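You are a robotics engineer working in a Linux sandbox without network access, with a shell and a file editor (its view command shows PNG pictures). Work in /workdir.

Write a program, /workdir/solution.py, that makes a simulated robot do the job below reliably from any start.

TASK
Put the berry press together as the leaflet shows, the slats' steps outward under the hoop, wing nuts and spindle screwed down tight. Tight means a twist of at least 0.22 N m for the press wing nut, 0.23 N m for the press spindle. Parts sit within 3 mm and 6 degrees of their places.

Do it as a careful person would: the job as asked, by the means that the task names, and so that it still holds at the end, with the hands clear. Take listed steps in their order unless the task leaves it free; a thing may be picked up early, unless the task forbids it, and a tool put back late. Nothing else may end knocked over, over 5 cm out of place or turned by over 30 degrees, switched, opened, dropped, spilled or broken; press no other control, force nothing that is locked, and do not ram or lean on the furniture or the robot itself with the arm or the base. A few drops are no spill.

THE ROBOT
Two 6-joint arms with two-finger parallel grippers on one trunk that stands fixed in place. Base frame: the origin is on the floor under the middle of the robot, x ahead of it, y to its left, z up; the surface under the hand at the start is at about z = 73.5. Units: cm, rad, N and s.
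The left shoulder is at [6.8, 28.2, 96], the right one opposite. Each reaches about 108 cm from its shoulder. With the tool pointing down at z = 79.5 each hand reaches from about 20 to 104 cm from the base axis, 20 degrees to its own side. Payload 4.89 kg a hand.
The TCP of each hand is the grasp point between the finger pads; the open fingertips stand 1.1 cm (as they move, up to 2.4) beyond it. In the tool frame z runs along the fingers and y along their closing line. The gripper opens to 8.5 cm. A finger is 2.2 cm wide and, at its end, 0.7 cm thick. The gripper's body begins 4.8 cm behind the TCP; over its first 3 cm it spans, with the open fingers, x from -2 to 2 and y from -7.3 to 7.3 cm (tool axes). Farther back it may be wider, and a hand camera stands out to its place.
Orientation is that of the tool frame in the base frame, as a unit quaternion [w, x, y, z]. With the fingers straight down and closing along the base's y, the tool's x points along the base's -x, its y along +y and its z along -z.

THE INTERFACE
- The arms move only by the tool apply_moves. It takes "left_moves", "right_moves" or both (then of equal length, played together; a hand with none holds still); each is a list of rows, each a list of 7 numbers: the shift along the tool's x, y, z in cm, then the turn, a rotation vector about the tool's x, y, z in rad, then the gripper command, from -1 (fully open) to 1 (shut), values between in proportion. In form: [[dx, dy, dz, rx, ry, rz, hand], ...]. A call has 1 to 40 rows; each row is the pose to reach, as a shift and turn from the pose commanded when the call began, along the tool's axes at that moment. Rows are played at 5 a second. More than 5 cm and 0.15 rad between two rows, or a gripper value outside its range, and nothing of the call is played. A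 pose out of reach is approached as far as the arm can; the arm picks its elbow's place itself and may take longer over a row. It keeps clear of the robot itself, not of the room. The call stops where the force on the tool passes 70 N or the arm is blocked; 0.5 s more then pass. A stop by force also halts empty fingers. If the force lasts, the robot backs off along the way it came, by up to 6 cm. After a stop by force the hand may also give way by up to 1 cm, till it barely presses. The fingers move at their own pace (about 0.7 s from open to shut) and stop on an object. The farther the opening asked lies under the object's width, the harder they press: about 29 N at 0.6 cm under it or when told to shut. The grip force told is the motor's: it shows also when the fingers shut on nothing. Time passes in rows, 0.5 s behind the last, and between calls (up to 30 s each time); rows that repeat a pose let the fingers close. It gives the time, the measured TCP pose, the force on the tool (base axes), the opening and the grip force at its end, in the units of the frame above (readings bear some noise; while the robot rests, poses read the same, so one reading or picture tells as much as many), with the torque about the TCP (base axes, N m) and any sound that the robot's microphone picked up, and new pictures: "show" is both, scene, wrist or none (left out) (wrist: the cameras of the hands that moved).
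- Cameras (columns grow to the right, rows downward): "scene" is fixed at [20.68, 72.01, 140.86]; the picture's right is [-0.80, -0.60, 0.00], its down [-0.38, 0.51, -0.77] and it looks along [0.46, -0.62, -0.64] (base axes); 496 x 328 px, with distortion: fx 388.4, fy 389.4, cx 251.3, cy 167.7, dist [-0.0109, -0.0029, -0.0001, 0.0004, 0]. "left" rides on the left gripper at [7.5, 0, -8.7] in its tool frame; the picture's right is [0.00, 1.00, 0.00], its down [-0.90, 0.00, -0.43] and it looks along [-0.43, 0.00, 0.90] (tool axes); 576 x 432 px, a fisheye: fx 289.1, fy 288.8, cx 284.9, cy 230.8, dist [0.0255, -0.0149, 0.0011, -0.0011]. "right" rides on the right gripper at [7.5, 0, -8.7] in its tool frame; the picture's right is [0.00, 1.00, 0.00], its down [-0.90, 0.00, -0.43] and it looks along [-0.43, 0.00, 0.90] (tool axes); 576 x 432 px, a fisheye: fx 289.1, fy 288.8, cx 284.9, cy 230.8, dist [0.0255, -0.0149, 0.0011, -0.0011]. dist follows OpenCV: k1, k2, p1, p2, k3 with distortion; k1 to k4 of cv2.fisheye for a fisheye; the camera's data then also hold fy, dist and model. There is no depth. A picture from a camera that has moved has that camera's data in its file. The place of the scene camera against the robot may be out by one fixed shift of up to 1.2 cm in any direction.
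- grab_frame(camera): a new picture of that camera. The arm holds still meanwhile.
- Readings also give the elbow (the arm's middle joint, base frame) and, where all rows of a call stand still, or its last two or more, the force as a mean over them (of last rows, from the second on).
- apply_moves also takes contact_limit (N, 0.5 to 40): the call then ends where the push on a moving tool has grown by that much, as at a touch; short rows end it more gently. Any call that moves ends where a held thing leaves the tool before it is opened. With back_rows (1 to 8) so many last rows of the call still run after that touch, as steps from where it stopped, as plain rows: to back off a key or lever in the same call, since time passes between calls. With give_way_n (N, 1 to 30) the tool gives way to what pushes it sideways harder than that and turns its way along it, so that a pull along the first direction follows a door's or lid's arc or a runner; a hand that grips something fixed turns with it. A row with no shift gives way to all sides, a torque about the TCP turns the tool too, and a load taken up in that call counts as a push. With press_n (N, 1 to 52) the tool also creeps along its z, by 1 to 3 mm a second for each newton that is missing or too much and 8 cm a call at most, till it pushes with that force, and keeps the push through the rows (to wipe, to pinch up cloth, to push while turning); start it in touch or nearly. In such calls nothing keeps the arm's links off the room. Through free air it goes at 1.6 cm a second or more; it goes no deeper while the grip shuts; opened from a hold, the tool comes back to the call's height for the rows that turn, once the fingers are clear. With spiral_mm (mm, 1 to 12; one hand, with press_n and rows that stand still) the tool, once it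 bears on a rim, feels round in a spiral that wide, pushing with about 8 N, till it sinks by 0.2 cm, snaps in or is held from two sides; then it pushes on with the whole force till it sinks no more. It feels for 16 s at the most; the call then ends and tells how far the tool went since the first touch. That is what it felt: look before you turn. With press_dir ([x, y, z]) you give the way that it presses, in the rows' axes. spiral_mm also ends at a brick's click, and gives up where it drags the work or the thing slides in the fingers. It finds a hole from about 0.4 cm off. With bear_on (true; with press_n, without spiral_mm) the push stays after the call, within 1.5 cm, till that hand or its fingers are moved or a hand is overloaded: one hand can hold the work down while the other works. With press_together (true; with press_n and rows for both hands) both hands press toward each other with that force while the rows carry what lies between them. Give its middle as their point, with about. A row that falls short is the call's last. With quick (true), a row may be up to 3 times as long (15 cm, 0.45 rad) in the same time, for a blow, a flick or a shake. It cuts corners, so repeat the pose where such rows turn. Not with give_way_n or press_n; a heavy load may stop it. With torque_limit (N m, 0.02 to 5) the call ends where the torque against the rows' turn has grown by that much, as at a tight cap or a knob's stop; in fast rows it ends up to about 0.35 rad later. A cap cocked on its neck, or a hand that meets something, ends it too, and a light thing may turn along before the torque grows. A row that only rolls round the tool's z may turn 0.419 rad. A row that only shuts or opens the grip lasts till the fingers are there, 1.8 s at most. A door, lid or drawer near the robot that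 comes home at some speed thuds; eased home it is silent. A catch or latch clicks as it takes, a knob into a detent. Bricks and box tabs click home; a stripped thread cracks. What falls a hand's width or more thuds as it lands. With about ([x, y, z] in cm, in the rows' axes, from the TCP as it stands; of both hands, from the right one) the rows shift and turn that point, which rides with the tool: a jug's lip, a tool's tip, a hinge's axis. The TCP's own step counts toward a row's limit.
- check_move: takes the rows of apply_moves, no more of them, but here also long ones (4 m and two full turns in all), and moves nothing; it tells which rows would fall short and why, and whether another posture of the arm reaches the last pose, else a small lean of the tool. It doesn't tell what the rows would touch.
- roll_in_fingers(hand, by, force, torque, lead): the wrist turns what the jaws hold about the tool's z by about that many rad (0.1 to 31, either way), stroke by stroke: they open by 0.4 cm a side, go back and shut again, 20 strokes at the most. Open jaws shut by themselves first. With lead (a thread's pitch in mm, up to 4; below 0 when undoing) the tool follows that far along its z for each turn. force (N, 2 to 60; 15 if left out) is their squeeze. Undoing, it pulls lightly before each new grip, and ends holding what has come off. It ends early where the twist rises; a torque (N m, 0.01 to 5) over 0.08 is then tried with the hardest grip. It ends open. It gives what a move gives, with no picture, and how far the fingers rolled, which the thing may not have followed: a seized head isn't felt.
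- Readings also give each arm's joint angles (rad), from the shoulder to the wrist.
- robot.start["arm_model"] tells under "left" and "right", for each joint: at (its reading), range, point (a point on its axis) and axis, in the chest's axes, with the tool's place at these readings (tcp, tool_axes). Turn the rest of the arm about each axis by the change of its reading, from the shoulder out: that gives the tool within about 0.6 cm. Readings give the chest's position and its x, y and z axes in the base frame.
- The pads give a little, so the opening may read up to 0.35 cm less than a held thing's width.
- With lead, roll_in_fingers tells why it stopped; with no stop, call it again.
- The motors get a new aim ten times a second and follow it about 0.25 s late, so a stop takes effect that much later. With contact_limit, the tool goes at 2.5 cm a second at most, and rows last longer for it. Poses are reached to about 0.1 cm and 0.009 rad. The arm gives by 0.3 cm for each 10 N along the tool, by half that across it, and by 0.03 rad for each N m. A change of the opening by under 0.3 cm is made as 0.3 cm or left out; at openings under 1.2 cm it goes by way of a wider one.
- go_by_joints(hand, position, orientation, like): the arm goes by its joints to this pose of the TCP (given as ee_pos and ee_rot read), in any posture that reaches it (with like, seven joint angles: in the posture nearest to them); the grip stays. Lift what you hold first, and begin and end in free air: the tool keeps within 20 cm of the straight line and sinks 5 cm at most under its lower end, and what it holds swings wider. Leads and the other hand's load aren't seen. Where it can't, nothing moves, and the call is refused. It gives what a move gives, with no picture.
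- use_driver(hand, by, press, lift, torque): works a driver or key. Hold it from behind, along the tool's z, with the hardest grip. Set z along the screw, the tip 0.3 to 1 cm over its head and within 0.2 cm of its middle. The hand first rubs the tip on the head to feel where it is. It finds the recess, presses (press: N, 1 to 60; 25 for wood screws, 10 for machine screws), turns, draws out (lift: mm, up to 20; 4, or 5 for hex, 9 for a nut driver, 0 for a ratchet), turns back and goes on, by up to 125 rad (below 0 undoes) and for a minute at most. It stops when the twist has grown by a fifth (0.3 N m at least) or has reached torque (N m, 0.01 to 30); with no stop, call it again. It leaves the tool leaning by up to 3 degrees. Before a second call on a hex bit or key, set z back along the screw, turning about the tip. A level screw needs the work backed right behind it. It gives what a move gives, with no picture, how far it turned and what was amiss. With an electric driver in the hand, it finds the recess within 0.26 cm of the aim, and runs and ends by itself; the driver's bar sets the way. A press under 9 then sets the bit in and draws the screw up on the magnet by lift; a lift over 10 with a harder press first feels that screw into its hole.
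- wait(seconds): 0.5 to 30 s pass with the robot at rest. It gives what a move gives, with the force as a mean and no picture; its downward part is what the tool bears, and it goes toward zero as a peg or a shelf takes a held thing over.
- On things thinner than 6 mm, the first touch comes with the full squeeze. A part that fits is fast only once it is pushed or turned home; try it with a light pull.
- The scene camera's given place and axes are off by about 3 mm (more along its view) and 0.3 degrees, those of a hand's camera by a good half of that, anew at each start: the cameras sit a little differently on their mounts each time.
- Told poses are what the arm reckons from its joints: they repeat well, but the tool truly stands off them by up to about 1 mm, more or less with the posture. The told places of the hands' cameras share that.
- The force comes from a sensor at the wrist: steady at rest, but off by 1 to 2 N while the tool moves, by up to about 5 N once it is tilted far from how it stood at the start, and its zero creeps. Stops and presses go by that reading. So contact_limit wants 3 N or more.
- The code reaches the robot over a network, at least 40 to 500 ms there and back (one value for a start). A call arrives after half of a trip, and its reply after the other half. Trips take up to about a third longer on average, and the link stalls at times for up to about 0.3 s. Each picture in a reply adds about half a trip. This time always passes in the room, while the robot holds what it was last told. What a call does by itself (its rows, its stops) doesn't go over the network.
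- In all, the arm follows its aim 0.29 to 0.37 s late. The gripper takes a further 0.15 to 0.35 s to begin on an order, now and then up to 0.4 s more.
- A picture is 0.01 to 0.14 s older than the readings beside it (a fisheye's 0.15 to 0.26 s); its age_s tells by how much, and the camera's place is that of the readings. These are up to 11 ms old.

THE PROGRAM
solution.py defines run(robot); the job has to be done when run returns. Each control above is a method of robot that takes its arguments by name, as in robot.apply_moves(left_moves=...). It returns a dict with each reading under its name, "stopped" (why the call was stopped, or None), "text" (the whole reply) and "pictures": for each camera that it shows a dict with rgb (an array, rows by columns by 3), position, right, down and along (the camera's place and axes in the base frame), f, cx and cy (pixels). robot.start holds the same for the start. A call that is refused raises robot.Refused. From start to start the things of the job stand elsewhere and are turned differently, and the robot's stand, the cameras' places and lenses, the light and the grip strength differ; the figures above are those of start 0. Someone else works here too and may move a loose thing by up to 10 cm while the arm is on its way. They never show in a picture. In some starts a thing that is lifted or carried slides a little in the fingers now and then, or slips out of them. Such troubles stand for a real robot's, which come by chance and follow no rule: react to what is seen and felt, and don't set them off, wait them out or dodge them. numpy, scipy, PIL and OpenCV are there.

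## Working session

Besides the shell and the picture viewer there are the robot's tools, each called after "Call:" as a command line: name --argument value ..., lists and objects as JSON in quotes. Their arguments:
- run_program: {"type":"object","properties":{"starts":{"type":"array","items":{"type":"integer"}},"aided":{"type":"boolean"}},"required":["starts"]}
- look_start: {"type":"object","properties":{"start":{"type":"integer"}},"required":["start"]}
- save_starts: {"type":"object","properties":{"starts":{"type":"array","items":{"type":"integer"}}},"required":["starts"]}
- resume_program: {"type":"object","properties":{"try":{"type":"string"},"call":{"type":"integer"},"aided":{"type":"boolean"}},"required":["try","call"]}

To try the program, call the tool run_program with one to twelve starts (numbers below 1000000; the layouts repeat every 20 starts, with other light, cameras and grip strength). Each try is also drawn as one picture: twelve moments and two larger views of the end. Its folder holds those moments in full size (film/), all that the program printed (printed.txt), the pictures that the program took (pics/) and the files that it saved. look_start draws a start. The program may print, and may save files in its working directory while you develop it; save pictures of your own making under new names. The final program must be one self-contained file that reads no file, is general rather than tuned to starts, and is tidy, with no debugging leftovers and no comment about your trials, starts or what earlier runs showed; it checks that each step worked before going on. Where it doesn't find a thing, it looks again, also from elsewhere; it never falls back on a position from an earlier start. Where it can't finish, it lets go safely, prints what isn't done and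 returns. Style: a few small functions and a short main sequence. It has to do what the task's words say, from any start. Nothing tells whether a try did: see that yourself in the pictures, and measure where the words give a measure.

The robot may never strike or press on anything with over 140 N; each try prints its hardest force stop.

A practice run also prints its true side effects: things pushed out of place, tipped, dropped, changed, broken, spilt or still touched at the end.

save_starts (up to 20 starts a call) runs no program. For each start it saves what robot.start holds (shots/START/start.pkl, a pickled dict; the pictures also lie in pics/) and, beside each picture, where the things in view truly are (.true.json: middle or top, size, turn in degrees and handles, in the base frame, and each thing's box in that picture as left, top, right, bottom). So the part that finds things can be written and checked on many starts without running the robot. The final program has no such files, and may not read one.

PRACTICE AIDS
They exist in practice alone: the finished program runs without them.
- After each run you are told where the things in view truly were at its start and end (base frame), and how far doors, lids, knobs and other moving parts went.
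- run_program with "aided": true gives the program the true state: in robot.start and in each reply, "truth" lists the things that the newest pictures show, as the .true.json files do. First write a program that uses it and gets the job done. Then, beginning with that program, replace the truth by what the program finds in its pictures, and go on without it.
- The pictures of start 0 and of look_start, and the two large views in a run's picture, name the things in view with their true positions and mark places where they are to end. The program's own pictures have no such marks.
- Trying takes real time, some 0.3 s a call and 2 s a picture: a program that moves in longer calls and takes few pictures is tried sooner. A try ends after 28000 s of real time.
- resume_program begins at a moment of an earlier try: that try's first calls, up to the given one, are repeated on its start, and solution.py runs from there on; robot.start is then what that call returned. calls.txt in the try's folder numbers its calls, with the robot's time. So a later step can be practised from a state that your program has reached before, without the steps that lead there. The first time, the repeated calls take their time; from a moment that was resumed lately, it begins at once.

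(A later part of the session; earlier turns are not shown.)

```bash
cd /workdir && wc -l src/*.py && cat src/a_geom.py src/b_parts.py
```

```text
  177 src/a_geom.py
  145 src/b_parts.py
  144 src/c_vision.py
  126 src/d_find.py
   60 src/debug.py
  107 src/e_arm.py
  195 src/f_bench.py
  106 src/g_pick.py
  151 src/h_place.py
  153 src/i_job.py
   30 src/lib0.py
 1394 total
"""Puts the berry press together in the leaflet's order.

Every part has a small solid model. Its edges are fitted to the hand cameras' pictures to find
the part, to measure how it sits in the fingers, and to check it in its place.
Units are cm, rad and N; a pose is a 4 x 4 matrix in the robot's base frame.
"""
import copy

import cv2
import numpy as np
from scipy.spatial.transform import Rotation

PI = np.pi
X, Y, Z = np.eye(3)


class Trouble(Exception):
    """A step did not work."""


# ---------------------------------------------------------------- poses

def pose(shift=(0, 0, 0), turn=(0, 0, 0)):
    matrix = np.eye(4)
    matrix[:3, :3] = Rotation.from_rotvec(np.array(turn, float)).as_matrix()
    matrix[:3, 3] = shift
    return matrix


def inv(frame):
    return np.linalg.inv(frame)


def put(frame, points):
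    return np.asarray(points, float) @ frame[:3, :3].T + frame[:3, 3]


def moved(frame, shift=(0, 0, 0), turn=(0, 0, 0)):
    """The frame shifted, and turned about its own origin, along the base's axes."""
    matrix = pose(turn=turn) @ frame
    matrix[:3, 3] = frame[:3, 3] + shift
    return matrix


def at_height(frame, z):
    return moved(frame, Z * (z - frame[2, 3]))


def offset(start, end):
    """The shift and the turn, along the base's axes, that lead from one pose to another."""
    turn = Rotation.from_matrix(end[:3, :3] @ start[:3, :3].T).as_rotvec()
    return np.r_[end[:3, 3] - start[:3, 3], turn]


def norm(vectors):
    return np.linalg.norm(vectors, axis=-1)


def unit(vectors):
    return vectors / (norm(vectors)[..., None] + 1e-12)


def wrap(angle, period=2 * PI):
    return (angle + period / 2) % period - period / 2


def yaw_of(frame):
    return np.arctan2(frame[1, 0], frame[0, 0])


def lean_of(frame):
    return np.arccos(np.clip(frame[2, 2], -1, 1))


# ---------------------------------------------------------------- solid models

def ring(radius, corners=24):
    """A regular polygon whose sides lie at this distance from its middle."""
    angles = (np.arange(corners) + 0.5) * 2 * PI / corners
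    return np.c_[np.cos(angles), np.sin(angles)] * radius / np.cos(PI / corners)


def rect(x0, x1, y0, y1):
    return np.array([[x0, y0], [x1, y0], [x1, y1], [x0, y1]], float)


class Prism:
    """A convex outline (anticlockwise) drawn out from z0 to z1; without z1, the mouth of a hole.

    Each edge sample holds its place, its direction (as long as its weight) and the normals of the
    two faces beside it.
    """

    def __init__(self, outline, z0, z1=None, frame=np.eye(4), gap=0.3):
        outline = np.asarray(outline, float)
        low = np.c_[outline, np.full(len(outline), z0)]
        high = low if z1 is None else low + Z * (z1 - z0)
        sides = unit(np.cross(np.roll(low, -1, 0) - low, Z))
        edges = []
        for i, side in enumerate(sides):
            j = (i + 1) % len(sides)
            edges.append((high[i], high[j], Z, Z if z1 is None else side, True))
            if z1 is not None:
                edges.append((low[i], low[j], -Z, side, True))
                edges.append((low[i], high[i], sides[i - 1], side, len(sides) <= 12))
        samples, sharp = [], []
        for a, b, first, second, is_sharp in edges:
            count = max(1, int(round(norm(b - a) / gap)))
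            piece = (b - a) / count
            samples += [[a + piece * (k + 0.5), piece / gap, first, second] for k in range(count)]
            sharp += [is_sharp] * count
        self.samples = np.array(samples) @ frame[:3, :3].T
        self.samples[:, 0] += frame[:3, 3]
        self.sharp = np.array(sharp)
        normals = np.vstack([sides, -Z, Z]) @ frame[:3, :3].T
        anchors = put(frame, np.vstack([low, low[0], high[0]]))
        self.planes = None if z1 is None else (normals, np.sum(normals * anchors, 1))


class Shape:
    """A body made of prisms."""

    def __init__(self, *prisms):
        self.samples = np.vstack([p.samples for p in prisms])
        self.sharp = np.concatenate([p.sharp for p in prisms])
        self.solids = [p.planes for p in prisms if p.planes]
        self.points = self.samples[:, 0]
        self.heart = (self.points.min(0) + self.points.max(0)) / 2

    def hides(self, frame, eye, points):
        """Which points the body covers, seen from the eye."""
        eye, points = put(inv(frame), eye), put(inv(frame), points)
        hidden = np.zeros(len(points), bool)
        for normals, levels in self.solids:
            rate = (eye - points) @ normals.T + 1e-9
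            reach = (levels - 0.02 - points @ normals.T) / rate
            hidden |= np.where(rate < 0, reach, 0).max(1, initial=0) < np.where(rate > 0, reach, 1).min(1, initial=1)
        return hidden

    def distance(self, frame, points):
        """About how far each point lies outside the body."""
        points = put(inv(frame), points)
        return np.min([(points @ normals.T - levels).max(1) for normals, levels in self.solids], 0)

    def edges(self, frame, eye):
        """Places and directions of the edge samples that face the eye."""
        sight = put(inv(frame), eye) - self.samples[:, 0]
        first, second = (np.sum(sight * self.samples[:, k], 1) > 0 for k in (2, 3))
        chosen = self.samples[(first ^ second) | (first & self.sharp)]
        points = put(frame, chosen[:, 0])
        free = ~self.hides(frame, eye, points)
        return points[free], chosen[free, 1] @ frame[:3, :3].T


def gap_to(bodies, points):
    """The least distance from the points to any of the bodies, which are (shape, pose) pairs."""
    return min((shape.distance(frame, points).min() for shape, frame in bodies), default=99.0)


def tip_reach(opening):
    """How far the fingertips stand beyond the TCP."""
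    return np.interp(opening, [0, 1.2, 2.8, 4, 5, 6, 7, 8.5], [2.42, 2.45, 2.4, 2.3, 2.15, 1.95, 1.68, 1.13])


def hand_shape(opening):
    """The gripper with its camera, in the tool frame."""
    w, tip = opening / 2, tip_reach(opening)
    sideways = pose(turn=unit(np.ones(3)) * 2 * PI / 3)
    link = [[0.4, -9], [7.3, -9], [w + 3.4, tip - 4.6], [w + 1.4, tip - 3.8], [w - 0.1, tip - 3.8]]
    prisms = [Prism(rect(-2.1, 2.1, -3, 3), -9, -4.5, gap=1), Prism(rect(-6, 9.5, -3, 3), -16, -9.4, gap=1)]
    for side in (sideways, pose(turn=Z * PI) @ sideways):
        prisms += [Prism(rect(w, w + 0.7, tip - 3.9, tip), -1.1, 1.1, side),
                   Prism(rect(w, w + 1.35, tip - 3.9, tip - 0.6), -0.8, 0.8, side),
                   Prism(link, -1.9, 1.9, side, gap=0.5)]
    return Shape(*prisms)


# ---------------------------------------------------------------- the kit

def red(rgb):
    return np.clip(((rgb[..., 0] - rgb[..., 1]) - 1.6 * (rgb[..., 1] - rgb[..., 2])) / (rgb[..., 0] + 15) * 6, 0, 1)


def yellow(rgb):
    return np.clip((rgb[..., 1] - rgb[..., 2]) / (rgb[..., 1] + 15) * 6 + np.maximum(rgb[..., 0] - 200, 0) / 40, 0, 1)


def black(rgb):
    return np.clip((95 - rgb.max(-1)) / 45, 0, 1)


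def grips(point, width, headings, pitches=(0,), cost=0.0):
    """Ways to hold a part: the tool's pose in the part's frame, the part's width there, a cost.
    The point lies 0.9 cm behind the fingertips; the tool's x and the camera lie toward the heading."""
    return [(pose(point, Z * heading) @ pose(turn=Y * pitch) @ pose(turn=X * PI) @ pose(Z * (0.9 - tip_reach(width))),
             width, cost + 4 * abs(pitch)) for heading in headings for pitch in pitches]


def collar_grips(heading, pitch):
    """Grips on the spindle's collar, slanting over its handle, with the camera on either side."""
    [(tool, width, cost)] = grips([0, 0, 5.03], 2.5, [heading], [pitch])
    return [(tool @ pose([0.35, 0, -0.2]) @ turn, width, cost) for turn in around(2)]


def both_ways(*angles):
    return [sign * angle for angle in angles for sign in (1, -1)]


def around(count):
    return [pose(turn=Z * k * 2 * PI / count) for k in range(count)]


def lying(turn, middle, height):
    """A part's pose when it is turned over, with this point of its axis at this height over the mat."""
    return pose(Z * height, turn) @ pose(-Z * middle)


class Part:
    """A kind of part. Its frame has its origin at its foot, with z up when it is in its place.

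    spots are points on it with their colours; turns tells in how many turns about z it looks alike;
    holds are the grips for fitting it, spare_holds those that only serve to stand it up or shift it;
    rests are its poses as it is laid out, falls its other ones on a level top; lead is its thread's pitch.
    """

    def __init__(self, name, prisms, spots, turns, holds=(), spare_holds=(), rests=(np.eye(4),), falls=(), lead=0):
        self.name, self.shape, self.spots, self.turns = name, Shape(*prisms), spots, turns
        self.holds, self.spare_holds, self.rests, self.falls, self.lead = holds, spare_holds, rests, falls, lead

    def alike(self, frame):
        return [frame @ turn for turn in around(self.turns)]

    def either_end(self, frame):
        """The pose and, for a lying slat or pillar, that with its ends swapped."""
        swaps = self in (SLAT, PILLAR) and lean_of(frame) > 1
        return [frame, frame @ pose(2 * self.shape.heart, X * PI)] if swaps else [frame]


def base_prisms():
    floor = Prism(ring(5.78, 8), 2.7, 4.05)
    floor.planes = Prism(ring(5.78, 8), 2.5, 3.88).planes
    slots = [Prism(rect(4.05, 5.23, -1.455, 1.455), 3.9, frame=turn) for turn in around(8)]
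    rods = [Prism(ring(0.37, 16), 2.5, 16.15, turn @ pose(Y * 8.8)) for turn in around(2)]
    return [Prism(rect(-7.76, 7.76, -11.42, 11.42), 0, 2.5, gap=0.6), floor, *slots, *rods,
            Prism(rect(-10, -6.8, -1.1, 1.1), 2.5, 3.2, gap=0.6)]


UPRIGHT = pose(turn=X * PI / 2)
SIDE = np.tan(PI / 8)
ALONG, ACROSS = (0, PI), (PI / 2, -PI / 2)

BASE = Part("base", base_prisms(), [([x, y, 4], red) for x in (-2.5, 0, 2.5) for y in (-2.5, 0, 2.5)], 2)
SLAT = Part(
    "slat",
    [Prism(rect(-0.55, 0.55, 0, 6.97), -1.4, 1.4, UPRIGHT, 0.15),
     Prism([[-0.55, 6.9], [0.25, 6.9], [0.25, 7.9], [-0.07, 8.5], [-0.55, 8.5]], -1.4, 1.4, UPRIGHT, 0.15)],
    [([-0.3, y, z], yellow) for y in (-1, 0, 1) for z in (8.3, 4)], 1,
    holds=grips([0, 0, 6.6], 1.1, ACROSS, (0, 0.3)) + grips([-0.1, 0, 6.9], 2.8, ALONG, (0, 0.3), 0.7),
    spare_holds=[hold for width, headings in ((2.8, ALONG), (1.1, ACROSS))
                 for heights, pitches, cost in (((6.3,), (0.7, 0.95), 0), ((7.6, 4.6), (0.7, 0.95), 1),
                                                ((4.25,), (PI / 2,), 0), ((1.5, 6.5), (PI / 2,), 1))
                 for z in heights for hold in grips([0, 0, z], width, headings, both_ways(*pitches), cost)],
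    falls=[lying(-Y * PI / 2, 4.25, 0.55), lying(X * PI / 2, 4.25, 1.4)])
HOOP = Part(
    "hoop",
    [Prism([[4.97, -4.97 * SIDE], [5.4, -5.4 * SIDE], [5.4, 5.4 * SIDE], [4.97, 4.97 * SIDE]], 0, 1.35, turn)
     for turn in around(8)] + [Prism(rect(5.2, 7.98, -0.6, 0.6), 0.08, 1.3, turn) for turn in around(2)],
    [(put(turn, [5.18, 0, 1.2]), black) for turn in around(8)] + [([x, 0, 1.2], black) for x in (-7, 7)], 2,
    holds=grips([6.9, 0, 1.05], 1.2, (PI,)) + grips([6.9, 0, 1.05], 1.2, (0,), cost=3),
    rests=[pose(Z * 0.55)], falls=[np.eye(4)])
PLUNGER = Part(
    "plunger", [Prism(ring(3.8, 48), 0, 1.05), Prism(ring(1.05), 1, 6.15)], [([0, 0, 6], red), ([0, 0, 3], red)], 12,
    holds=grips([0, 0, 5.0], 2.1, (0,), (0, 0.3)), spare_holds=grips([0, 0, 5.0], 2.1, (0,), both_ways(1.05, 1.3)),
    falls=[lying(Y * 2.065, 3, 2.42)])
PILLAR = Part(
    "pillar", [Prism(ring(1.07), 0, 10), Prism(ring(0.42, 16), 10)],
    [(put(turn, [0.6, 0, z]), red) for turn, z in zip(around(8), (1, 4, 7, 2, 5, 8, 3, 6))], 12,
    holds=grips([0, 0, 8.2], 2.15, (0,), (0, 0.3, *both_ways(0.8))),
    spare_holds=grips([0, 0, 7], 2.15, (0,), both_ways(1.0)) + grips([0, 0, 5], 2.15, (0,), (PI / 2,)),
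    falls=[lying(Y * PI / 2, 5, 1.07)])
BEAM = Part(
    "beam",
    [Prism(rect(-11, 11, -1.7, 1.7), 0, 1.97, gap=0.5), Prism(ring(1.47), 1.9, 2.8), Prism(ring(0.745), 2.8),
     *[Prism(ring(0.465, 16), 1.97, frame=turn @ pose(X * 8.8)) for turn in around(2)]],
    [([x, 0, 2], yellow) for x in (-6, -3, 3, 6)] + [([x, 0, 2], black) for x in (-8.8, 0, 8.8)], 2,
    holds=grips([0, 0, 1.1], 3.4, (0,)) + grips([0, 0, 1.4], 3.4, (0,), (0.35,)),
    rests=[pose(Z * 0.7)], falls=[np.eye(4)])
NUT = Part(
    "wing nut",
    [Prism(ring(0.88), 0, 1.08), Prism(ring(0.39, 16), 1.08),
     *[Prism([[0.8, 0.35], [1.85, 0.8], [2.08, 1.4], [1.88, 2.1], [1.3, 2.1], [0.75, 1.05]], -0.23, 0.23,
             turn @ UPRIGHT, 0.15) for turn in around(2)]],
    [([0, 0, 1], black)] + [([x, y, 1], yellow) for x, y in ((0, 0.65), (0, -0.65), (1.4, 0), (-1.4, 0))], 2,
    holds=grips([0, 0, 1.25], 1.8, (0,)), spare_holds=grips([0, 0, 1.4], 4.15, (PI / 2,), (0, *both_ways(1.35, 2.14))),
    falls=[lying(X * PI / 2, 1, 0.88), lying(X * 2.14, 1, 0.78)], lead=0.125)
SPINDLE = Part(
    "spindle",
    [Prism(ring(0.5), 0, 2.8), Prism(ring(0.67), 2.78, 4.85), Prism(ring(1.25), 4.76, 5.3),
     Prism(ring(0.8), 5.2, 8.2), Prism(ring(0.53), -3.42, 3.42, pose(Z * 7.4, Y * PI / 2))],
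    [([x, 0, 7.4], red) for x in (-2.8, -1.5, 0, 1.5, 2.8)] + [([0, 0, z], red) for z in (5, 6)], 2,
    holds=grips([0, 0, 7.3], 1.6, (0,)),
    spare_holds=[hold for heading in ACROSS for roll in (0, 0.25, -0.25) for pitch in (0.9, 1.15, 1.4)
                 for hold in collar_grips(heading + roll, pitch)],
    rests=[lying(X * (PI / 2 + rise), 7.4, z) for rise, z in ((-0.05, 0.7), (0.17, 0.6), (0.45, 0.1))],
    falls=[lying(X * (PI / 2 - 0.16), 7.4, 1.6), np.eye(4)], lead=0.6)
CUP = Part("spindle's cup", [Prism(ring(1.02, 4), 0, 2.5), Prism(ring(0.61, 4), 2.5, gap=0.15)],
           [([0, 0, 2.5], black)], 4)

# What the slats and the pillars stand in at first.
STANDS = {SLAT: Shape(Prism(rect(-1, 1, -1.85, 1.85), 0, 1.2)), PILLAR: Shape(Prism(ring(0.35, 8), 0, 2.5))}

# The leaflet's steps: the part, its place on the base, and how far it is let down into that.
STEPS = [*[(SLAT, around(8)[k] @ pose([4.64, 0, 2.7]), 1.4) for k in (6, 2, 7, 0, 1, 5, 3, 4)],
         (HOOP, pose(Z * 9.67), 1.55),
         (PLUNGER, pose(Z * 4.05), 7.2),
         *[(PILLAR, pose([0, y, 2.5]), 13.7) for y in (8.8, -8.8)],
         (BEAM, pose(Z * 12.5, Z * PI / 2), 3.7),
         *[(NUT, pose([0, y, 14.5]), 1.7) for y in (8.8, -8.8)],
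         (SPINDLE, pose(Z * 10.54), 4.76)]
HOOP_STEP = 8
```

```bash
cd /workdir && cat src/e_arm.py src/f_bench.py
```

```text
# ---------------------------------------------------------------- the arms

OPEN = 8.5
DOWN = pose(turn=Y * PI)
FULL_STRETCH, FULL_ROLL = 80.8, 2.95


class Arm:
    """One arm with its gripper and camera. aim is the pose last commanded, tool the one measured."""

    def __init__(self, robot, side):
        self.robot, self.side = robot, side
        model = robot.start["arm_model"][side]
        points = np.array(model["point"])
        self.shoulder = points[0] + robot.start["chest position"]
        self.sidestep = (model["tcp"] - points[0]) @ model["axis"][1]
        self.mount, self.width, self.load = np.zeros(6), OPEN, None
        self.read(robot.start)
        self.aim = self.tool

    def read(self, reply):
        w, *xyz = reply[f"{self.side}_ee_rot"]
        self.tool = pose(reply[f"{self.side}_ee_pos"], Rotation.from_quat([*xyz, w]).as_rotvec())
        self.opening = reply[f"{self.side}_opening"]
        self.force = np.array(reply[f"{self.side}_contact_force"])
        self.moment = np.array(reply[f"{self.side}_moment"])

    def posture(self, position, axis):
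        """The axis of the wrist's middle joint, and how far the arm is stretched."""
        wrist = position - 24.2 * axis - self.shoulder
        heading = np.arctan2(wrist[1], wrist[0]) - np.arcsin(np.clip(self.sidestep / norm(wrist[:2]), -1, 1))
        across = np.array([-np.sin(heading), np.cos(heading), 0])
        ahead = unit(np.cross(axis, across))
        return ahead, norm(wrist - 10 * ahead - self.sidestep * across)

    def strain(self, tool):
        """0 for an easy pose, rising toward the arm's limits, infinite beyond them."""
        stretch = self.posture(tool[:3, 3], tool[:3, 2])[1]
        sideways = abs(np.cross(Z, unit((tool[:3, 3] - self.shoulder) * [1, 1, 0])) @ tool[:3, 2])
        roll = abs(self.roll(tool))
        if stretch > FULL_STRETCH or stretch < 22 or roll > FULL_ROLL or sideways > 0.8:
            return np.inf
        return max(0, stretch - 78.5) * 0.5 + max(0, roll - 2.4) * 2 + 0.05 * roll

    def roll(self, tool):
        """The last joint's angle at this pose."""
        ahead = self.posture(tool[:3, 3], tool[:3, 2])[0]
        return np.arctan2(-tool[:3, 1] @ ahead, -tool[:3, 0] @ ahead)

    def rolled(self, position, axis, roll):
        """The tool's pose with this place and direction, and the last joint at this angle."""
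        ahead, tool = self.posture(position, axis)[0], pose(position)
        tool[:3, :3] = np.array([-ahead, np.cross(ahead, axis), axis]).T
        return tool @ pose(turn=-Z * roll)

    def line(self, start, end, pace=4.5):
        """Poses along a straight line, near enough for rows; the last joint stays within its range."""
        a, b = (np.r_[tool[:3, 3], tool[:3, 2], self.roll(tool)] for tool in (start, end))
        count = 1
        while True:
            path = [self.rolled(v[:3], unit(v[3:6]), v[6]) for v in np.linspace(a, b, count + 1)]
            steps = np.array([offset(*pair) for pair in zip(path, path[1:])])
            excess = max(norm(steps[:, :3]).max() / pace, norm(steps[:, 3:]).max() / 0.145)
            if excess <= 1:
                return path[1:]
            count = int(count * excess) + 1

    def play(self, path, **limits):
        """Moves along the poses; gives why the move was stopped, or None."""
        for first in range(0, len(path), 40):
            piece, hand = path[first:first + 40], 1 - 2 * self.width / OPEN
            rows = [[*map(float, offset(np.eye(4), inv(self.aim) @ tool)), float(hand)] for tool in piece]
            reply = self.robot.apply_moves(**{f"{self.side}_moves": rows}, **limits)
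            self.read(reply)
            lag = offset(self.tool, piece[-1])
            arrived = not reply["stopped"] and "press_n" not in limits and norm(lag[:3]) < 0.6
            self.aim = piece[-1] if arrived else self.tool
            if self.load and self.opening < 0.3:
                name, self.load = self.load.part.name, None
                raise Trouble(f"the {name} slipped out of the fingers")
            if reply["stopped"]:
                return reply["stopped"]
        return None

    def move(self, *goals, pace=4.5, settle=0, **limits):
        """Goes to each goal in turn, in straight lines."""
        path = [self.aim]
        for goal in goals:
            path += self.line(path[-1], goal, pace) + [goal]
        return self.play(path[1:-1] + path[-1:] * settle, **limits)

    def twist(self, point, angle, sink=0.0, pace=0.4, **limits):
        """Turns the hand clockwise about the upright line through the point."""
        pivot = pose(point)
        return self.play([pivot @ pose(-Z * sink * share, -Z * angle * share) @ inv(pivot) @ self.aim
                          for share in np.linspace(0, 1, int(abs(angle) / pace) + 2)[1:]], **limits)

    def grip(self, width):
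        if abs(width - self.width) > 0.05:
            self.width = float(np.clip(width, 0, OPEN))
            self.play([self.aim] * 3)

    def look(self):
        picture = self.robot.grab_frame(camera=self.side)["pictures"][self.side]
        return View(picture, self.tool, self.opening, self.mount)


# ---------------------------------------------------------------- the bench

SURE = 0.4
WRIST = Shape(Prism(ring(4, 12), -26, -8, gap=1), Prism(rect(5.5, 11, -2.5, 2.5), -12.5, -7.8, gap=0.7),
              Prism(rect(-6, -3, -2.5, 2.5), -12.7, -7.6, gap=0.7))
FINGERTIPS = np.c_[rect(-1.1, 1.1, -5, 5), np.full(4, 2.45)]
LEAFLET_ZONE = Shape(Prism([[12, -1], [40, -1], [40, 30], [24, 30]], -28, 24, UPRIGHT, 3))


class Thing:
    """A part with its pose: on the bench, or in the tool frame while it is held."""

    def __init__(self, part, frame):
        self.part, self.frame = part, frame


class Bench:
    """Both arms and all that is known: the base's pose (mat is its first one), the pose on the base of
    each step's part once it is fitted, the loose things, their stands, and where a pick has failed."""

    def __init__(self, robot):
        self.arms = [Arm(robot, "left"), Arm(robot, "right")]
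        self.base, self.mat, self.fitted, self.vain_searches = None, None, {}, 0
        self.loose, self.stands, self.misses, self.first_areas = [], [], [], []

    def open_steps(self):
        return [step for step in range(len(STEPS)) if step not in self.fitted]

    def press(self):
        return [(BASE.shape, self.base)] + [(STEPS[step][0].shape, self.base @ place)
                                            for step, place in self.fitted.items()]

    def bodies(self, but=None):
        return self.press() + [(thing.part.shape, thing.frame) for thing in self.loose if thing is not but]

    def raised(self, tool, load=None):
        """The pose, lifted if need be till the hand and its load pass over everything."""
        ceiling = max(put(frame, shape.points)[:, 2].max() for shape, frame in self.press()) + 1.2
        points = [FINGERTIPS, WRIST.points] + ([put(load.frame, load.part.shape.points)] if load else [])
        return moved(tool, Z * max(0, ceiling - put(tool, np.vstack(points))[:, 2].min()))

    def clearance(self, tool, opening, bodies):
        """The least gap between the hand and the bodies, here and on the way down to here."""
        gaps, near = [9.0], bodies + self.stands + [(LEAFLET_ZONE, self.mat)]
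        near = [body for body in near if body[0].distance(body[1], put(tool, [[0, 0, -6]]))[0] < 16]
        for shape in (hand_shape(opening), WRIST) if near else ():
            others = np.vstack([put(frame, other.points[::2]) for other, frame in near])
            gaps.append(gap_to(near, put(tool, shape.points[::3])))
            gaps += [shape.distance(moved(tool, Z * rise), others).min() for rise in (0, 3, 6)]
        return min(gaps)

    def pose_cost(self, arm, tool, opening, load, bodies):
        """How awkward it is to bring the hand down to this pose; infinite where it can't be done."""
        cost = max(arm.strain(tool), arm.strain(self.raised(tool, load)))
        wrist = put(tool, -Z * 24.2) - 10 * arm.posture(tool[:3, 3], tool[:3, 2])[0]
        if cost == np.inf or min(wrist[2] - 8, put(tool, WRIST.points)[:, 2].min()) < self.base[2, 3] + 1:
            return np.inf
        gap = self.clearance(tool, opening, bodies)
        return cost + 3 * lean_of(tool @ DOWN) ** 2 + 4 * max(0, 0.8 - gap) + 100 * max(0, 0.1 - gap)

    def travel(self, arm, goal):
        """Takes the hand up, across and down to the goal, with the other arm out of the way."""
        for other in self.arms:
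            if other is not arm:
                self.park(other)
        self.cross(arm, goal)

    def park(self, arm):
        rest = pose(arm.shoulder * [1, 1.1, 1] + [40, 0, 10]) @ DOWN
        if norm(offset(arm.aim, rest)) > 1:
            self.cross(arm, rest)

    def cross(self, arm, goal):
        up, over = self.raised(arm.aim, arm.load), self.raised(goal, arm.load)
        level = [self.raised(tool, arm.load) for tool in arm.line(up, over, 4)]
        stop = arm.play(arm.line(arm.aim, up) + [up] + level + [over] + arm.line(over, goal, 3) + [goal])
        if stop:
            raise Trouble(f"the {arm.side} arm {stop}")
        if norm(offset(arm.aim, arm.tool)[:3]) > 0.15:
            arm.aim = moved(arm.aim, offset(arm.aim, arm.tool)[:3])

    def look_from(self, arm, point, roll=0.0):
        """A view with the open hand over the point, or as near to it as the arm reaches."""
        while arm.posture(point, -Z)[1] > 78:
            point = point + unit((arm.shoulder - point) * [1, 1, 0])
        arm.width = OPEN
        self.travel(arm, arm.rolled(point, -Z, roll))
        return arm.look()

    def nearer_arm(self, point):
        return min(self.arms, key=lambda arm: norm(point - arm.shoulder))

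    def find_base(self):
        """Finds the base from where the hands are, else from other places high over the table."""
        middle = np.array([66, 0, 74.4])
        for shift in (None, 0, -12, 12):
            for arm in self.arms if shift is not None else ():
                arm.move(at_height(arm.aim, 110), pose([58 + shift, 0.45 * arm.shoulder[1], 110]) @ DOWN, settle=1)
            found = detect(BASE, BASE.rests, ([arm.look() for arm in self.arms], middle, (28, 32)))
            DBG('find base', [round(float(s), 2) for _, s in found])
            if found and found[0][1] > 0.42:
                self.base = pose(found[0][0][:3, 3], Z * wrap(yaw_of(found[0][0]), PI))
                return
        raise Trouble("the base was not found")

    def calibrate(self, arm):
        """Measures the camera's mount, and the base with it, from views at four turns of the wrist."""
        for height in (22, 25, 28):
            views = [self.look_from(arm, put(self.base, Z * height), roll) for roll in (-2.3, -0.75, 0.75, 2.3)]
            arm.mount[:] = 0
            frame, score = fit_mount(views, locate(BASE, self.base, views, retries=2)[0])
            DBG('calibrated', arm.side, arm.mount, frame, score)
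            if score > 0.5:
                self.base = pose(frame[:3, 3], Z * yaw_of(frame))
                return
        raise Trouble(f"the {arm.side} camera could not be calibrated")

    def view_press(self):
        """Looks down on the press from three sides, and measures the base there; gives that area."""
        arm = self.nearer_arm(self.mat[:3, 3])
        views = [self.look_from(arm, put(self.mat, Z * 25), roll) for roll in (-2.1, 0, 2.1)]
        try:
            self.refresh_base(views, arm)
        except Trouble:
            self.find_base()
            self.refresh_base(views, arm)
        return views, self.mat[:3, 3], (20, 20)

    def view_mat(self):
        """Looks over both halves of the mat, after each vain search from other places; gives the two areas."""
        shift = put(pose(turn=Z * 2.4 * self.vain_searches), X * 3 * self.vain_searches)
        return [([self.look_from(arm, put(self.mat, shift + [x, side * y, 25]), side * roll)
                  for x, y, roll in ((-9, 20, 0), (-2, 28, 2.6), (6, 37, 0))],
                 put(self.mat, [-4.5, side * 28, 0]), (30, 38)) for arm, side in zip(self.arms, (1, -1))]

    def changes(self, area, index=0):
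        """The views of the press's area (or of a half of the mat), set against those from the start."""
        return [view.since(first) for view, first in zip(area[0], self.first_areas[index][0])]

    def perched(self, part, views):
        """Fits of the part as it would stand on the way down into an open place."""
        turns = [pose(turn=Z * yaw) for yaw in np.arange(0, PI, 0.3 if part.lead else PI)]
        guesses = [[self.base @ moved(place, Z * height) @ turn for turn in turns for height in np.arange(0, depth, 0.7)]
                   for other, place, depth in (STEPS[step] for step in self.open_steps()) if other is part]
        firsts = [likeliest(fit(part.shape, guess, views, ASLANT, self.press()) for guess in group) for group in guesses]
        return [locate(part, frame, views, self.press(), retries=3) for frame, _ in firsts]

    def strays(self, part, areas):
        """Fits of the part where it has come to lie since the start: on the press, the mat or the table."""
        found = self.perched(part, self.changes(areas[0]))
        for index, levels in enumerate(((0, 2.6, 4), (0, -0.9), (0, -0.9))):
            views, (_, middle, extent) = self.changes(areas[index], index), areas[index]
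            for level in levels:
                found += detect(part, [*part.rests, *part.falls], (views, middle + Z * level, extent), 1, self.bodies())
        return found

    def adopt(self, part, found, count, least):
        """Notes the best fits as loose things, minding where picks have failed; gives how many are still missing."""
        for frame, score in ranked((frame, score - 0.1 * sum(norm(put(frame, part.shape.heart) - miss) < 2
                                                             for miss in self.misses)) for frame, score in found):
            if count and score > least and is_apart(part, frame, self.bodies()[len(self.press()):]):
                DBG('   at', part.name, inv(self.base) @ frame, score) if least == SURE else None
                self.loose.append(Thing(part, frame))
                count -= 1
        return count

    def survey(self, areas):
        """Finds the parts that are still to be fitted, the large ones first."""
        wanted = [STEPS[step][0] for step in self.open_steps()] + [CUP]
        self.loose = []
        for part in filter(wanted.count, (BEAM, HOOP, PLUNGER, PILLAR, SPINDLE, NUT, SLAT, CUP)):
            count, extent = wanted.count(part), np.add((16, 28), 3 * self.vain_searches)
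            found = [entry for views, middle, _ in areas[1:]
                     for entry in detect(part, part.rests, (views, middle, extent), count, self.bodies())]
            DBG('survey', part.name, sorted([round(float(s), 2) for _, s in found])[::-1][:count + 2])
            count = self.adopt(part, found, count, 0.55)
            if count and part is not CUP and areas is not self.first_areas:
                found += self.strays(part, areas)
                DBG('strays', part.name, sorted([round(float(s), 2) for _, s in found])[::-1][:wanted.count(part) + 5])
            self.adopt(part, found, count, SURE)
        self.vain_searches = 0 if any(thing.part is wanted[0] for thing in self.loose) else self.vain_searches + 1

    def refresh_base(self, views, arm):
        """Measures the base anew in views from close by."""
        held = [(arm.load.part.shape, arm.tool @ arm.load.frame)] if arm.load else []
        for retries in (0, 6):
            frame, score = fit(BASE.shape, self.base, views, [0.5, 0.5, 0.001, 1e-4, 1e-4, 0.05],
                               self.bodies()[1:] + held, retries=retries)
            DBG('  base', offset(self.base, frame), score)
            if score > 0.4:
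                self.base = frame
                return
        raise Trouble("the base is not where it was")
```

```bash
cd /workdir && cat src/g_pick.py src/h_place.py
```

```text
# ---------------------------------------------------------------- picking

PICK_ROOM, RELEASE_ROOM = 1.8, 0.7


def cheapest(options):
    return min(options, key=lambda option: option[0], default=(np.inf, None))


def hand_on(part, frame, hold, width):
    """The tool's pose for a hold, lifted if need be to keep the fingertips off the mat."""
    tips = np.c_[rect(-1.1, 1.1, -width / 2, width / 2), np.full(4, tip_reach(width))]
    sunk = put(frame, part.shape.points)[:, 2].min() + 0.15 - put(frame @ hold, tips)[:, 2].min()
    return moved(frame @ hold, Z * max(0, sunk))


def pick_cost(bench, arm, thing, frame, hold, width):
    """How awkward a hold is on the thing where it lies; one that leaves little of it between the pads is dear."""
    tool = hand_on(thing.part, frame, hold, width)
    x, y, z = put(inv(tool) @ frame, thing.part.shape.points).T
    bite = np.minimum(1.1 - abs(x), tip_reach(width) - z)[abs(y) > width / 2 - 0.12].max(initial=0)
    return (bench.pose_cost(arm, tool, width + PICK_ROOM, Thing(thing.part, inv(hold)), bench.bodies(thing))
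            + 100 * max(0, 0.4 - bite) - 0.01 * norm(frame[:3, 3] - bench.base[:3, 3]))


def best_target(bench, arm, load, width, targets, bodies):
    return cheapest((bench.pose_cost(arm, target @ inv(load.frame), width + RELEASE_ROOM, load, bodies)
                     + 5 * (lean_of(target) > 0.1), target) for target in targets)


def plan_carry(bench, things, holds, targets, surcharge=0):
    """The easiest way to bring one of the things to one of the target poses:
    (cost, arm, thing, the thing's pose, the hold on it, its width there)."""
    options, part = [], things[0].part
    choices = [(thing, frame) for thing in things
               for end in (part.either_end(thing.frame) if part is PILLAR else [thing.frame]) for frame in part.alike(end)]
    for hold, width, cost in sorted(holds, key=lambda entry: entry[2]):
        load, cost = Thing(part, inv(hold)), cost + surcharge
        for arm in bench.arms if cost < cheapest(options)[0] + 0.5 else ():
            at_pick, *choice = cheapest((pick_cost(bench, arm, thing, frame, hold, width), thing, frame)
                                        for thing, frame in choices)
            if cost + at_pick < cheapest(options)[0]:
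                at_place = best_target(bench, arm, load, width, targets, bench.bodies(choice[0]))[0]
                options.append((cost + at_pick + at_place, arm, *choice, hold, width))
    return cheapest(options)


def sight(bench, arm, thing, frame, hold, width):
    """Brings the hand over the thing, looking at it on the way; tells whether it lies as was thought."""
    part, views = thing.part, []
    tool = hand_on(part, frame, hold, width)
    hover = moved(tool, Z * (put(frame, part.shape.points)[:, 2].max() + 1.5 - put(tool, FINGERTIPS)[:, 2].min()))
    arm.width = width + PICK_ROOM
    bench.travel(arm, bench.raised(moved(hover, Z * 5)))
    views.append(arm.look())
    arm.move(hover, pace=3, settle=1)
    views.append(arm.look())
    thing.frame, score = locate(part, frame, views, bench.bodies(thing), retries=3)
    DBG('sight', part.name, arm.side, thing.frame, offset(frame, thing.frame), score)
    if score < SURE:
        bench.misses.append(put(frame, part.shape.heart))
        raise Trouble(f"the {part.name} is not where it was")
    return norm(offset(frame, thing.frame)[3:]) < 0.3


def grasp(bench, arm, thing, hold, width):
    """Grips the thing under the hand."""
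    part, tool = thing.part, hand_on(thing.part, thing.frame, hold, width)
    arm.move(at_height(tool, arm.aim[2, 3] - 1))
    for force in (6, 8):
        if not arm.move(tool, pace=0.4, contact_limit=force) or offset(tool, arm.tool)[2] < 0.3:
            break
    short = offset(tool, arm.tool)[2]
    if short < 0.5:
        arm.grip(0)
    DBG('  gripped', offset(tool, arm.tool), arm.opening, arm.force)
    if short >= 0.5 or abs(arm.opening + 0.1 - width) > 0.4:
        bench.misses.append(put(thing.frame, part.shape.heart))
        raise Trouble(f"the fingers missed the {part.name}")
    bench.loose.remove(thing)
    arm.load = Thing(part, inv(moved(tool, Z * short)) @ thing.frame)


def lift(bench, arm):
    part = arm.load.part
    if arm.move(moved(arm.aim, Z * 3.5), pace=0.5, settle=1, contact_limit=7) and part.lead:
        arm.load = None
        raise Trouble(f"the {part.name} is stuck")
    measure_load(bench, arm, arm.look())


def measure_load(bench, arm, view):
    """Measures how the held part sits between the pads, where it may have slid."""
    part = arm.load.part
    (frame, score), (slipped, better) = (
        fit(part.shape, view.tool @ arm.load.frame, [view], slack, bench.bodies(), view.tool @ pose(Z * 1.5), retries=3)
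        for slack in ([0.03, 0.03, 0.03, 0.003, 0.002, 0.003], [0.5, 0.03, 0.25, 0.01, 0.15, 0.01]))
    DBG('  slip?', offset(arm.load.frame, inv(view.tool) @ slipped), better)
    if better > score + 0.06:
        frame, score = slipped, better
    DBG('  held', offset(arm.load.frame, inv(view.tool) @ frame), score, arm.opening)
    if score < 0.2:
        raise Trouble(f"the {part.name} does not sit in the fingers as it should")
    arm.load.frame = inv(view.tool) @ frame


# ---------------------------------------------------------------- placing

def is_started(bench, arm, place, depth):
    """Whether the held part is a hoop that is over the slats already, or a screw part that is on its thread."""
    miss = offset(bench.base @ place, arm.tool @ arm.load.frame)
    reach = 1.2 if arm.load.part is HOOP else 0.4 if arm.load.part.lead else 0
    return norm(miss[:2]) < reach and -1.5 < miss[2] < depth - 0.3


def line_up(bench, arm, place):
    """Brings the held part to a pose on the base, by sight; gives the tool's pose there."""
    bench.travel(arm, bench.raised(bench.base @ place @ inv(arm.load.frame), arm.load))
    for is_high in (True, False):
        view = arm.look()
        if is_high:
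            measure_load(bench, arm, view)
        bench.refresh_base([view], arm)
        DBG('  miss', offset(arm.tool @ arm.load.frame, bench.base @ place), 'lag', offset(arm.aim, arm.tool))
        goal = bench.base @ place @ inv(arm.load.frame)
        if is_high:
            arm.move(at_height(goal, max(arm.aim[2, 3], goal[2, 3] + 0.8)), goal, pace=3, settle=1)
    return goal


def lower(arm, seat, height, force):
    """Lets the load down to a height over its seat, slowly at the end; gives the height it got to."""
    goal = moved(seat, Z * height)
    near = moved(goal, Z * min(1.2, offset(goal, arm.aim)[2]))
    arm.play(arm.line(arm.aim, near, 0.45) + arm.line(near, goal, 0.13), contact_limit=force)
    DBG('  lowered', offset(seat @ arm.load.frame, arm.tool @ arm.load.frame), arm.force, arm.moment)
    return offset(seat, arm.tool)[2]


def enter(bench, arm, place, depth):
    """Starts the held part into its place; where it lands on the rim, it tries close beside, then lines
    up anew and tries farther out. Gives the tool's pose with the part seated."""
    for radius, count in ((0.09, 4), (0.16, 8), (0.25, 8)):
        hover = line_up(bench, arm, moved(place, Z * (depth + 0.8)))
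        for sidestep in [np.zeros(3)] + [put(turn, Y * radius) for turn in around(count)]:
            seat = moved(hover, (bench.base @ place)[:3, :3] @ sidestep - Z * (depth + 0.8))
            arm.move(moved(seat, Z * (depth + 0.5)))
            if lower(arm, seat, depth - 0.6, 4) < depth - 0.42:
                return seat
    raise Trouble(f"the {arm.load.part.name} does not go into its place")


def insert(bench, arm, place, depth):
    seat = enter(bench, arm, place, depth)
    if not any(lower(arm, seat, -0.35, force) < 0.25 for force in (8, 10, 12)):
        raise Trouble(f"the {arm.load.part.name} does not go all the way down")


def work_hoop_down(bench, arm, place, depth):
    """Twists the hoop to and fro, letting it sink as far as it goes without force, till it lies on the steps."""
    def tool_at(height, yaw=0.0):
        return moved(bench.base @ place, Z * height, Z * yaw) @ inv(arm.load.frame)

    height = 0.5 if is_started(bench, arm, place, depth) else depth + 0.1
    if height > depth:
        line_up(bench, arm, moved(place, Z * (depth + 1)))
    arm.move(tool_at(height), pace=0.2, settle=3)
    idle, firm = arm.force[2], 0
    for stroke in range(36):
        arm.move(tool_at(height, 0.11 * (-1) ** stroke), pace=0.4, settle=3)
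        firm = firm + 1 if arm.force[2] - idle > 2.2 else 0
        DBG('  hoop', height, arm.force[2] - idle)
        if height < -0.35 or firm >= (3 if height < 0.1 else 6):
            break
        if not firm:
            height -= 0.15 if height > 0.2 else 0.07
    if height > 1:
        raise Trouble("the hoop does not go over the slats")
    arm.move(tool_at(height + 0.08), pace=0.25, settle=1)


def let_go(arm):
    arm.load = None
    arm.grip(arm.opening + 0.15 + RELEASE_ROOM)
    arm.move(arm.aim @ pose(-Z * 4.5), pace=1.5, settle=1)


def check_place(bench, step, views):
    """Notes and tells whether the step's part shows in its place."""
    part, place, _ = STEPS[step]
    bench.fitted.pop(step, None)
    slack = [0.2, 0.2, 0.2, 0.01, 0.01, 0.3] if part.lead else [0.4, 0.4, 0.3, 0.05, 0.05, 0.05]
    frame, score = likeliest(fit(part.shape, bench.base @ place @ pose(turn=Z * yaw), views, slack, bench.press(), retries=2)
                             for yaw in np.arange(0, PI, 0.3 if part.lead else PI))
    score *= colour_share(part, frame, views, bench.press())
    miss = put(frame, part.shape.heart) - put(bench.base @ place, part.shape.heart)
    DBG('  placed', step, part.name, miss, np.degrees(lean_of(frame)), score, colour_share(part, frame, views, bench.press()))
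    if score > 0.33 and norm(miss[:2]) < (0.22 if part is HOOP else 0.35) and abs(miss[2]) < 0.45 and lean_of(frame) < 0.07:
        bench.fitted[step] = inv(bench.base) @ frame if part.lead else place
    return step in bench.fitted


# ---------------------------------------------------------------- screwing

TIGHT = 0.34


def tighten(arm, axis, idle):
    """Turns on in small steps; tells whether the twist has reached the aim."""
    while arm.roll(arm.aim) > -2.85:
        arm.twist(axis, 0.05)
        twist = arm.moment[2] - idle
        DBG('  twist', twist, arm.roll(arm.tool), arm.opening)
        if twist > TIGHT:
            return True
    return False


def regrip(arm, part, axis, height):
    """Opens wide, takes the wrist half a turn back, and grips the part on its thread again."""
    hold, width, _ = part.holds[0]
    arm.load = None
    arm.grip(2 * norm(part.shape.points[:, :2]).max() + 1.1)
    arm.aim = arm.tool
    arm.move(arm.rolled(axis + Z * (height + hold[2, 3]), -Z, arm.roll(arm.aim)))
    arm.twist(axis, -PI)
    idle = arm.force, arm.moment[2]
    arm.grip(0)
    if abs(arm.opening + 0.1 - width) > 0.4:
        raise Trouble(f"the fingers missed the {part.name}")
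    return idle


def screw_down(bench, arm, place, depth):
    """Sets the held part on its thread and turns it, half a turn at a time, till it is tight."""
    part, axis = arm.load.part, (bench.base @ place)[:3, 3]
    if is_started(bench, arm, place, depth):
        seat = moved(arm.aim, Z * (axis[2] - (arm.aim @ arm.load.frame)[2, 3]))
    else:
        wound = arm.rolled(axis, -Z, 2.7) @ arm.load.frame
        seat = enter(bench, arm, pose(place[:3, 3], Z * (yaw_of(wound) - yaw_of(bench.base))), depth)
    idle_force, idle_twist, axis = arm.force, arm.moment[2], (seat @ arm.load.frame)[:3, 3]
    lower(arm, seat, 0, 4)
    arm.twist(axis, arm.roll(arm.aim) + PI / 2, pace=0.145, press_n=4, torque_limit=0.15)
    height = offset(seat, arm.tool)[2]
    for _ in range(int(2 * height / part.lead) + 8):
        DBG('  stroke', height, arm.tool[2, 3] - seat[2, 3], arm.force - idle_force, arm.moment, arm.opening)
        axis = axis + (arm.force - idle_force) * [0.007, 0.007, 0]
        idle_force, idle_twist = regrip(arm, part, axis, height)
        height = max(0.1, height - part.lead / 2)
        pace = 0.4 if height > 0.22 + part.lead / 2 else 0.145
        stop = arm.twist(axis, arm.roll(arm.aim) + PI / 2, part.lead / 2, pace, torque_limit=0.12)
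        if stop and tighten(arm, axis, idle_twist):
            return
    raise Trouble(f"the {part.name} does not get tight")
```

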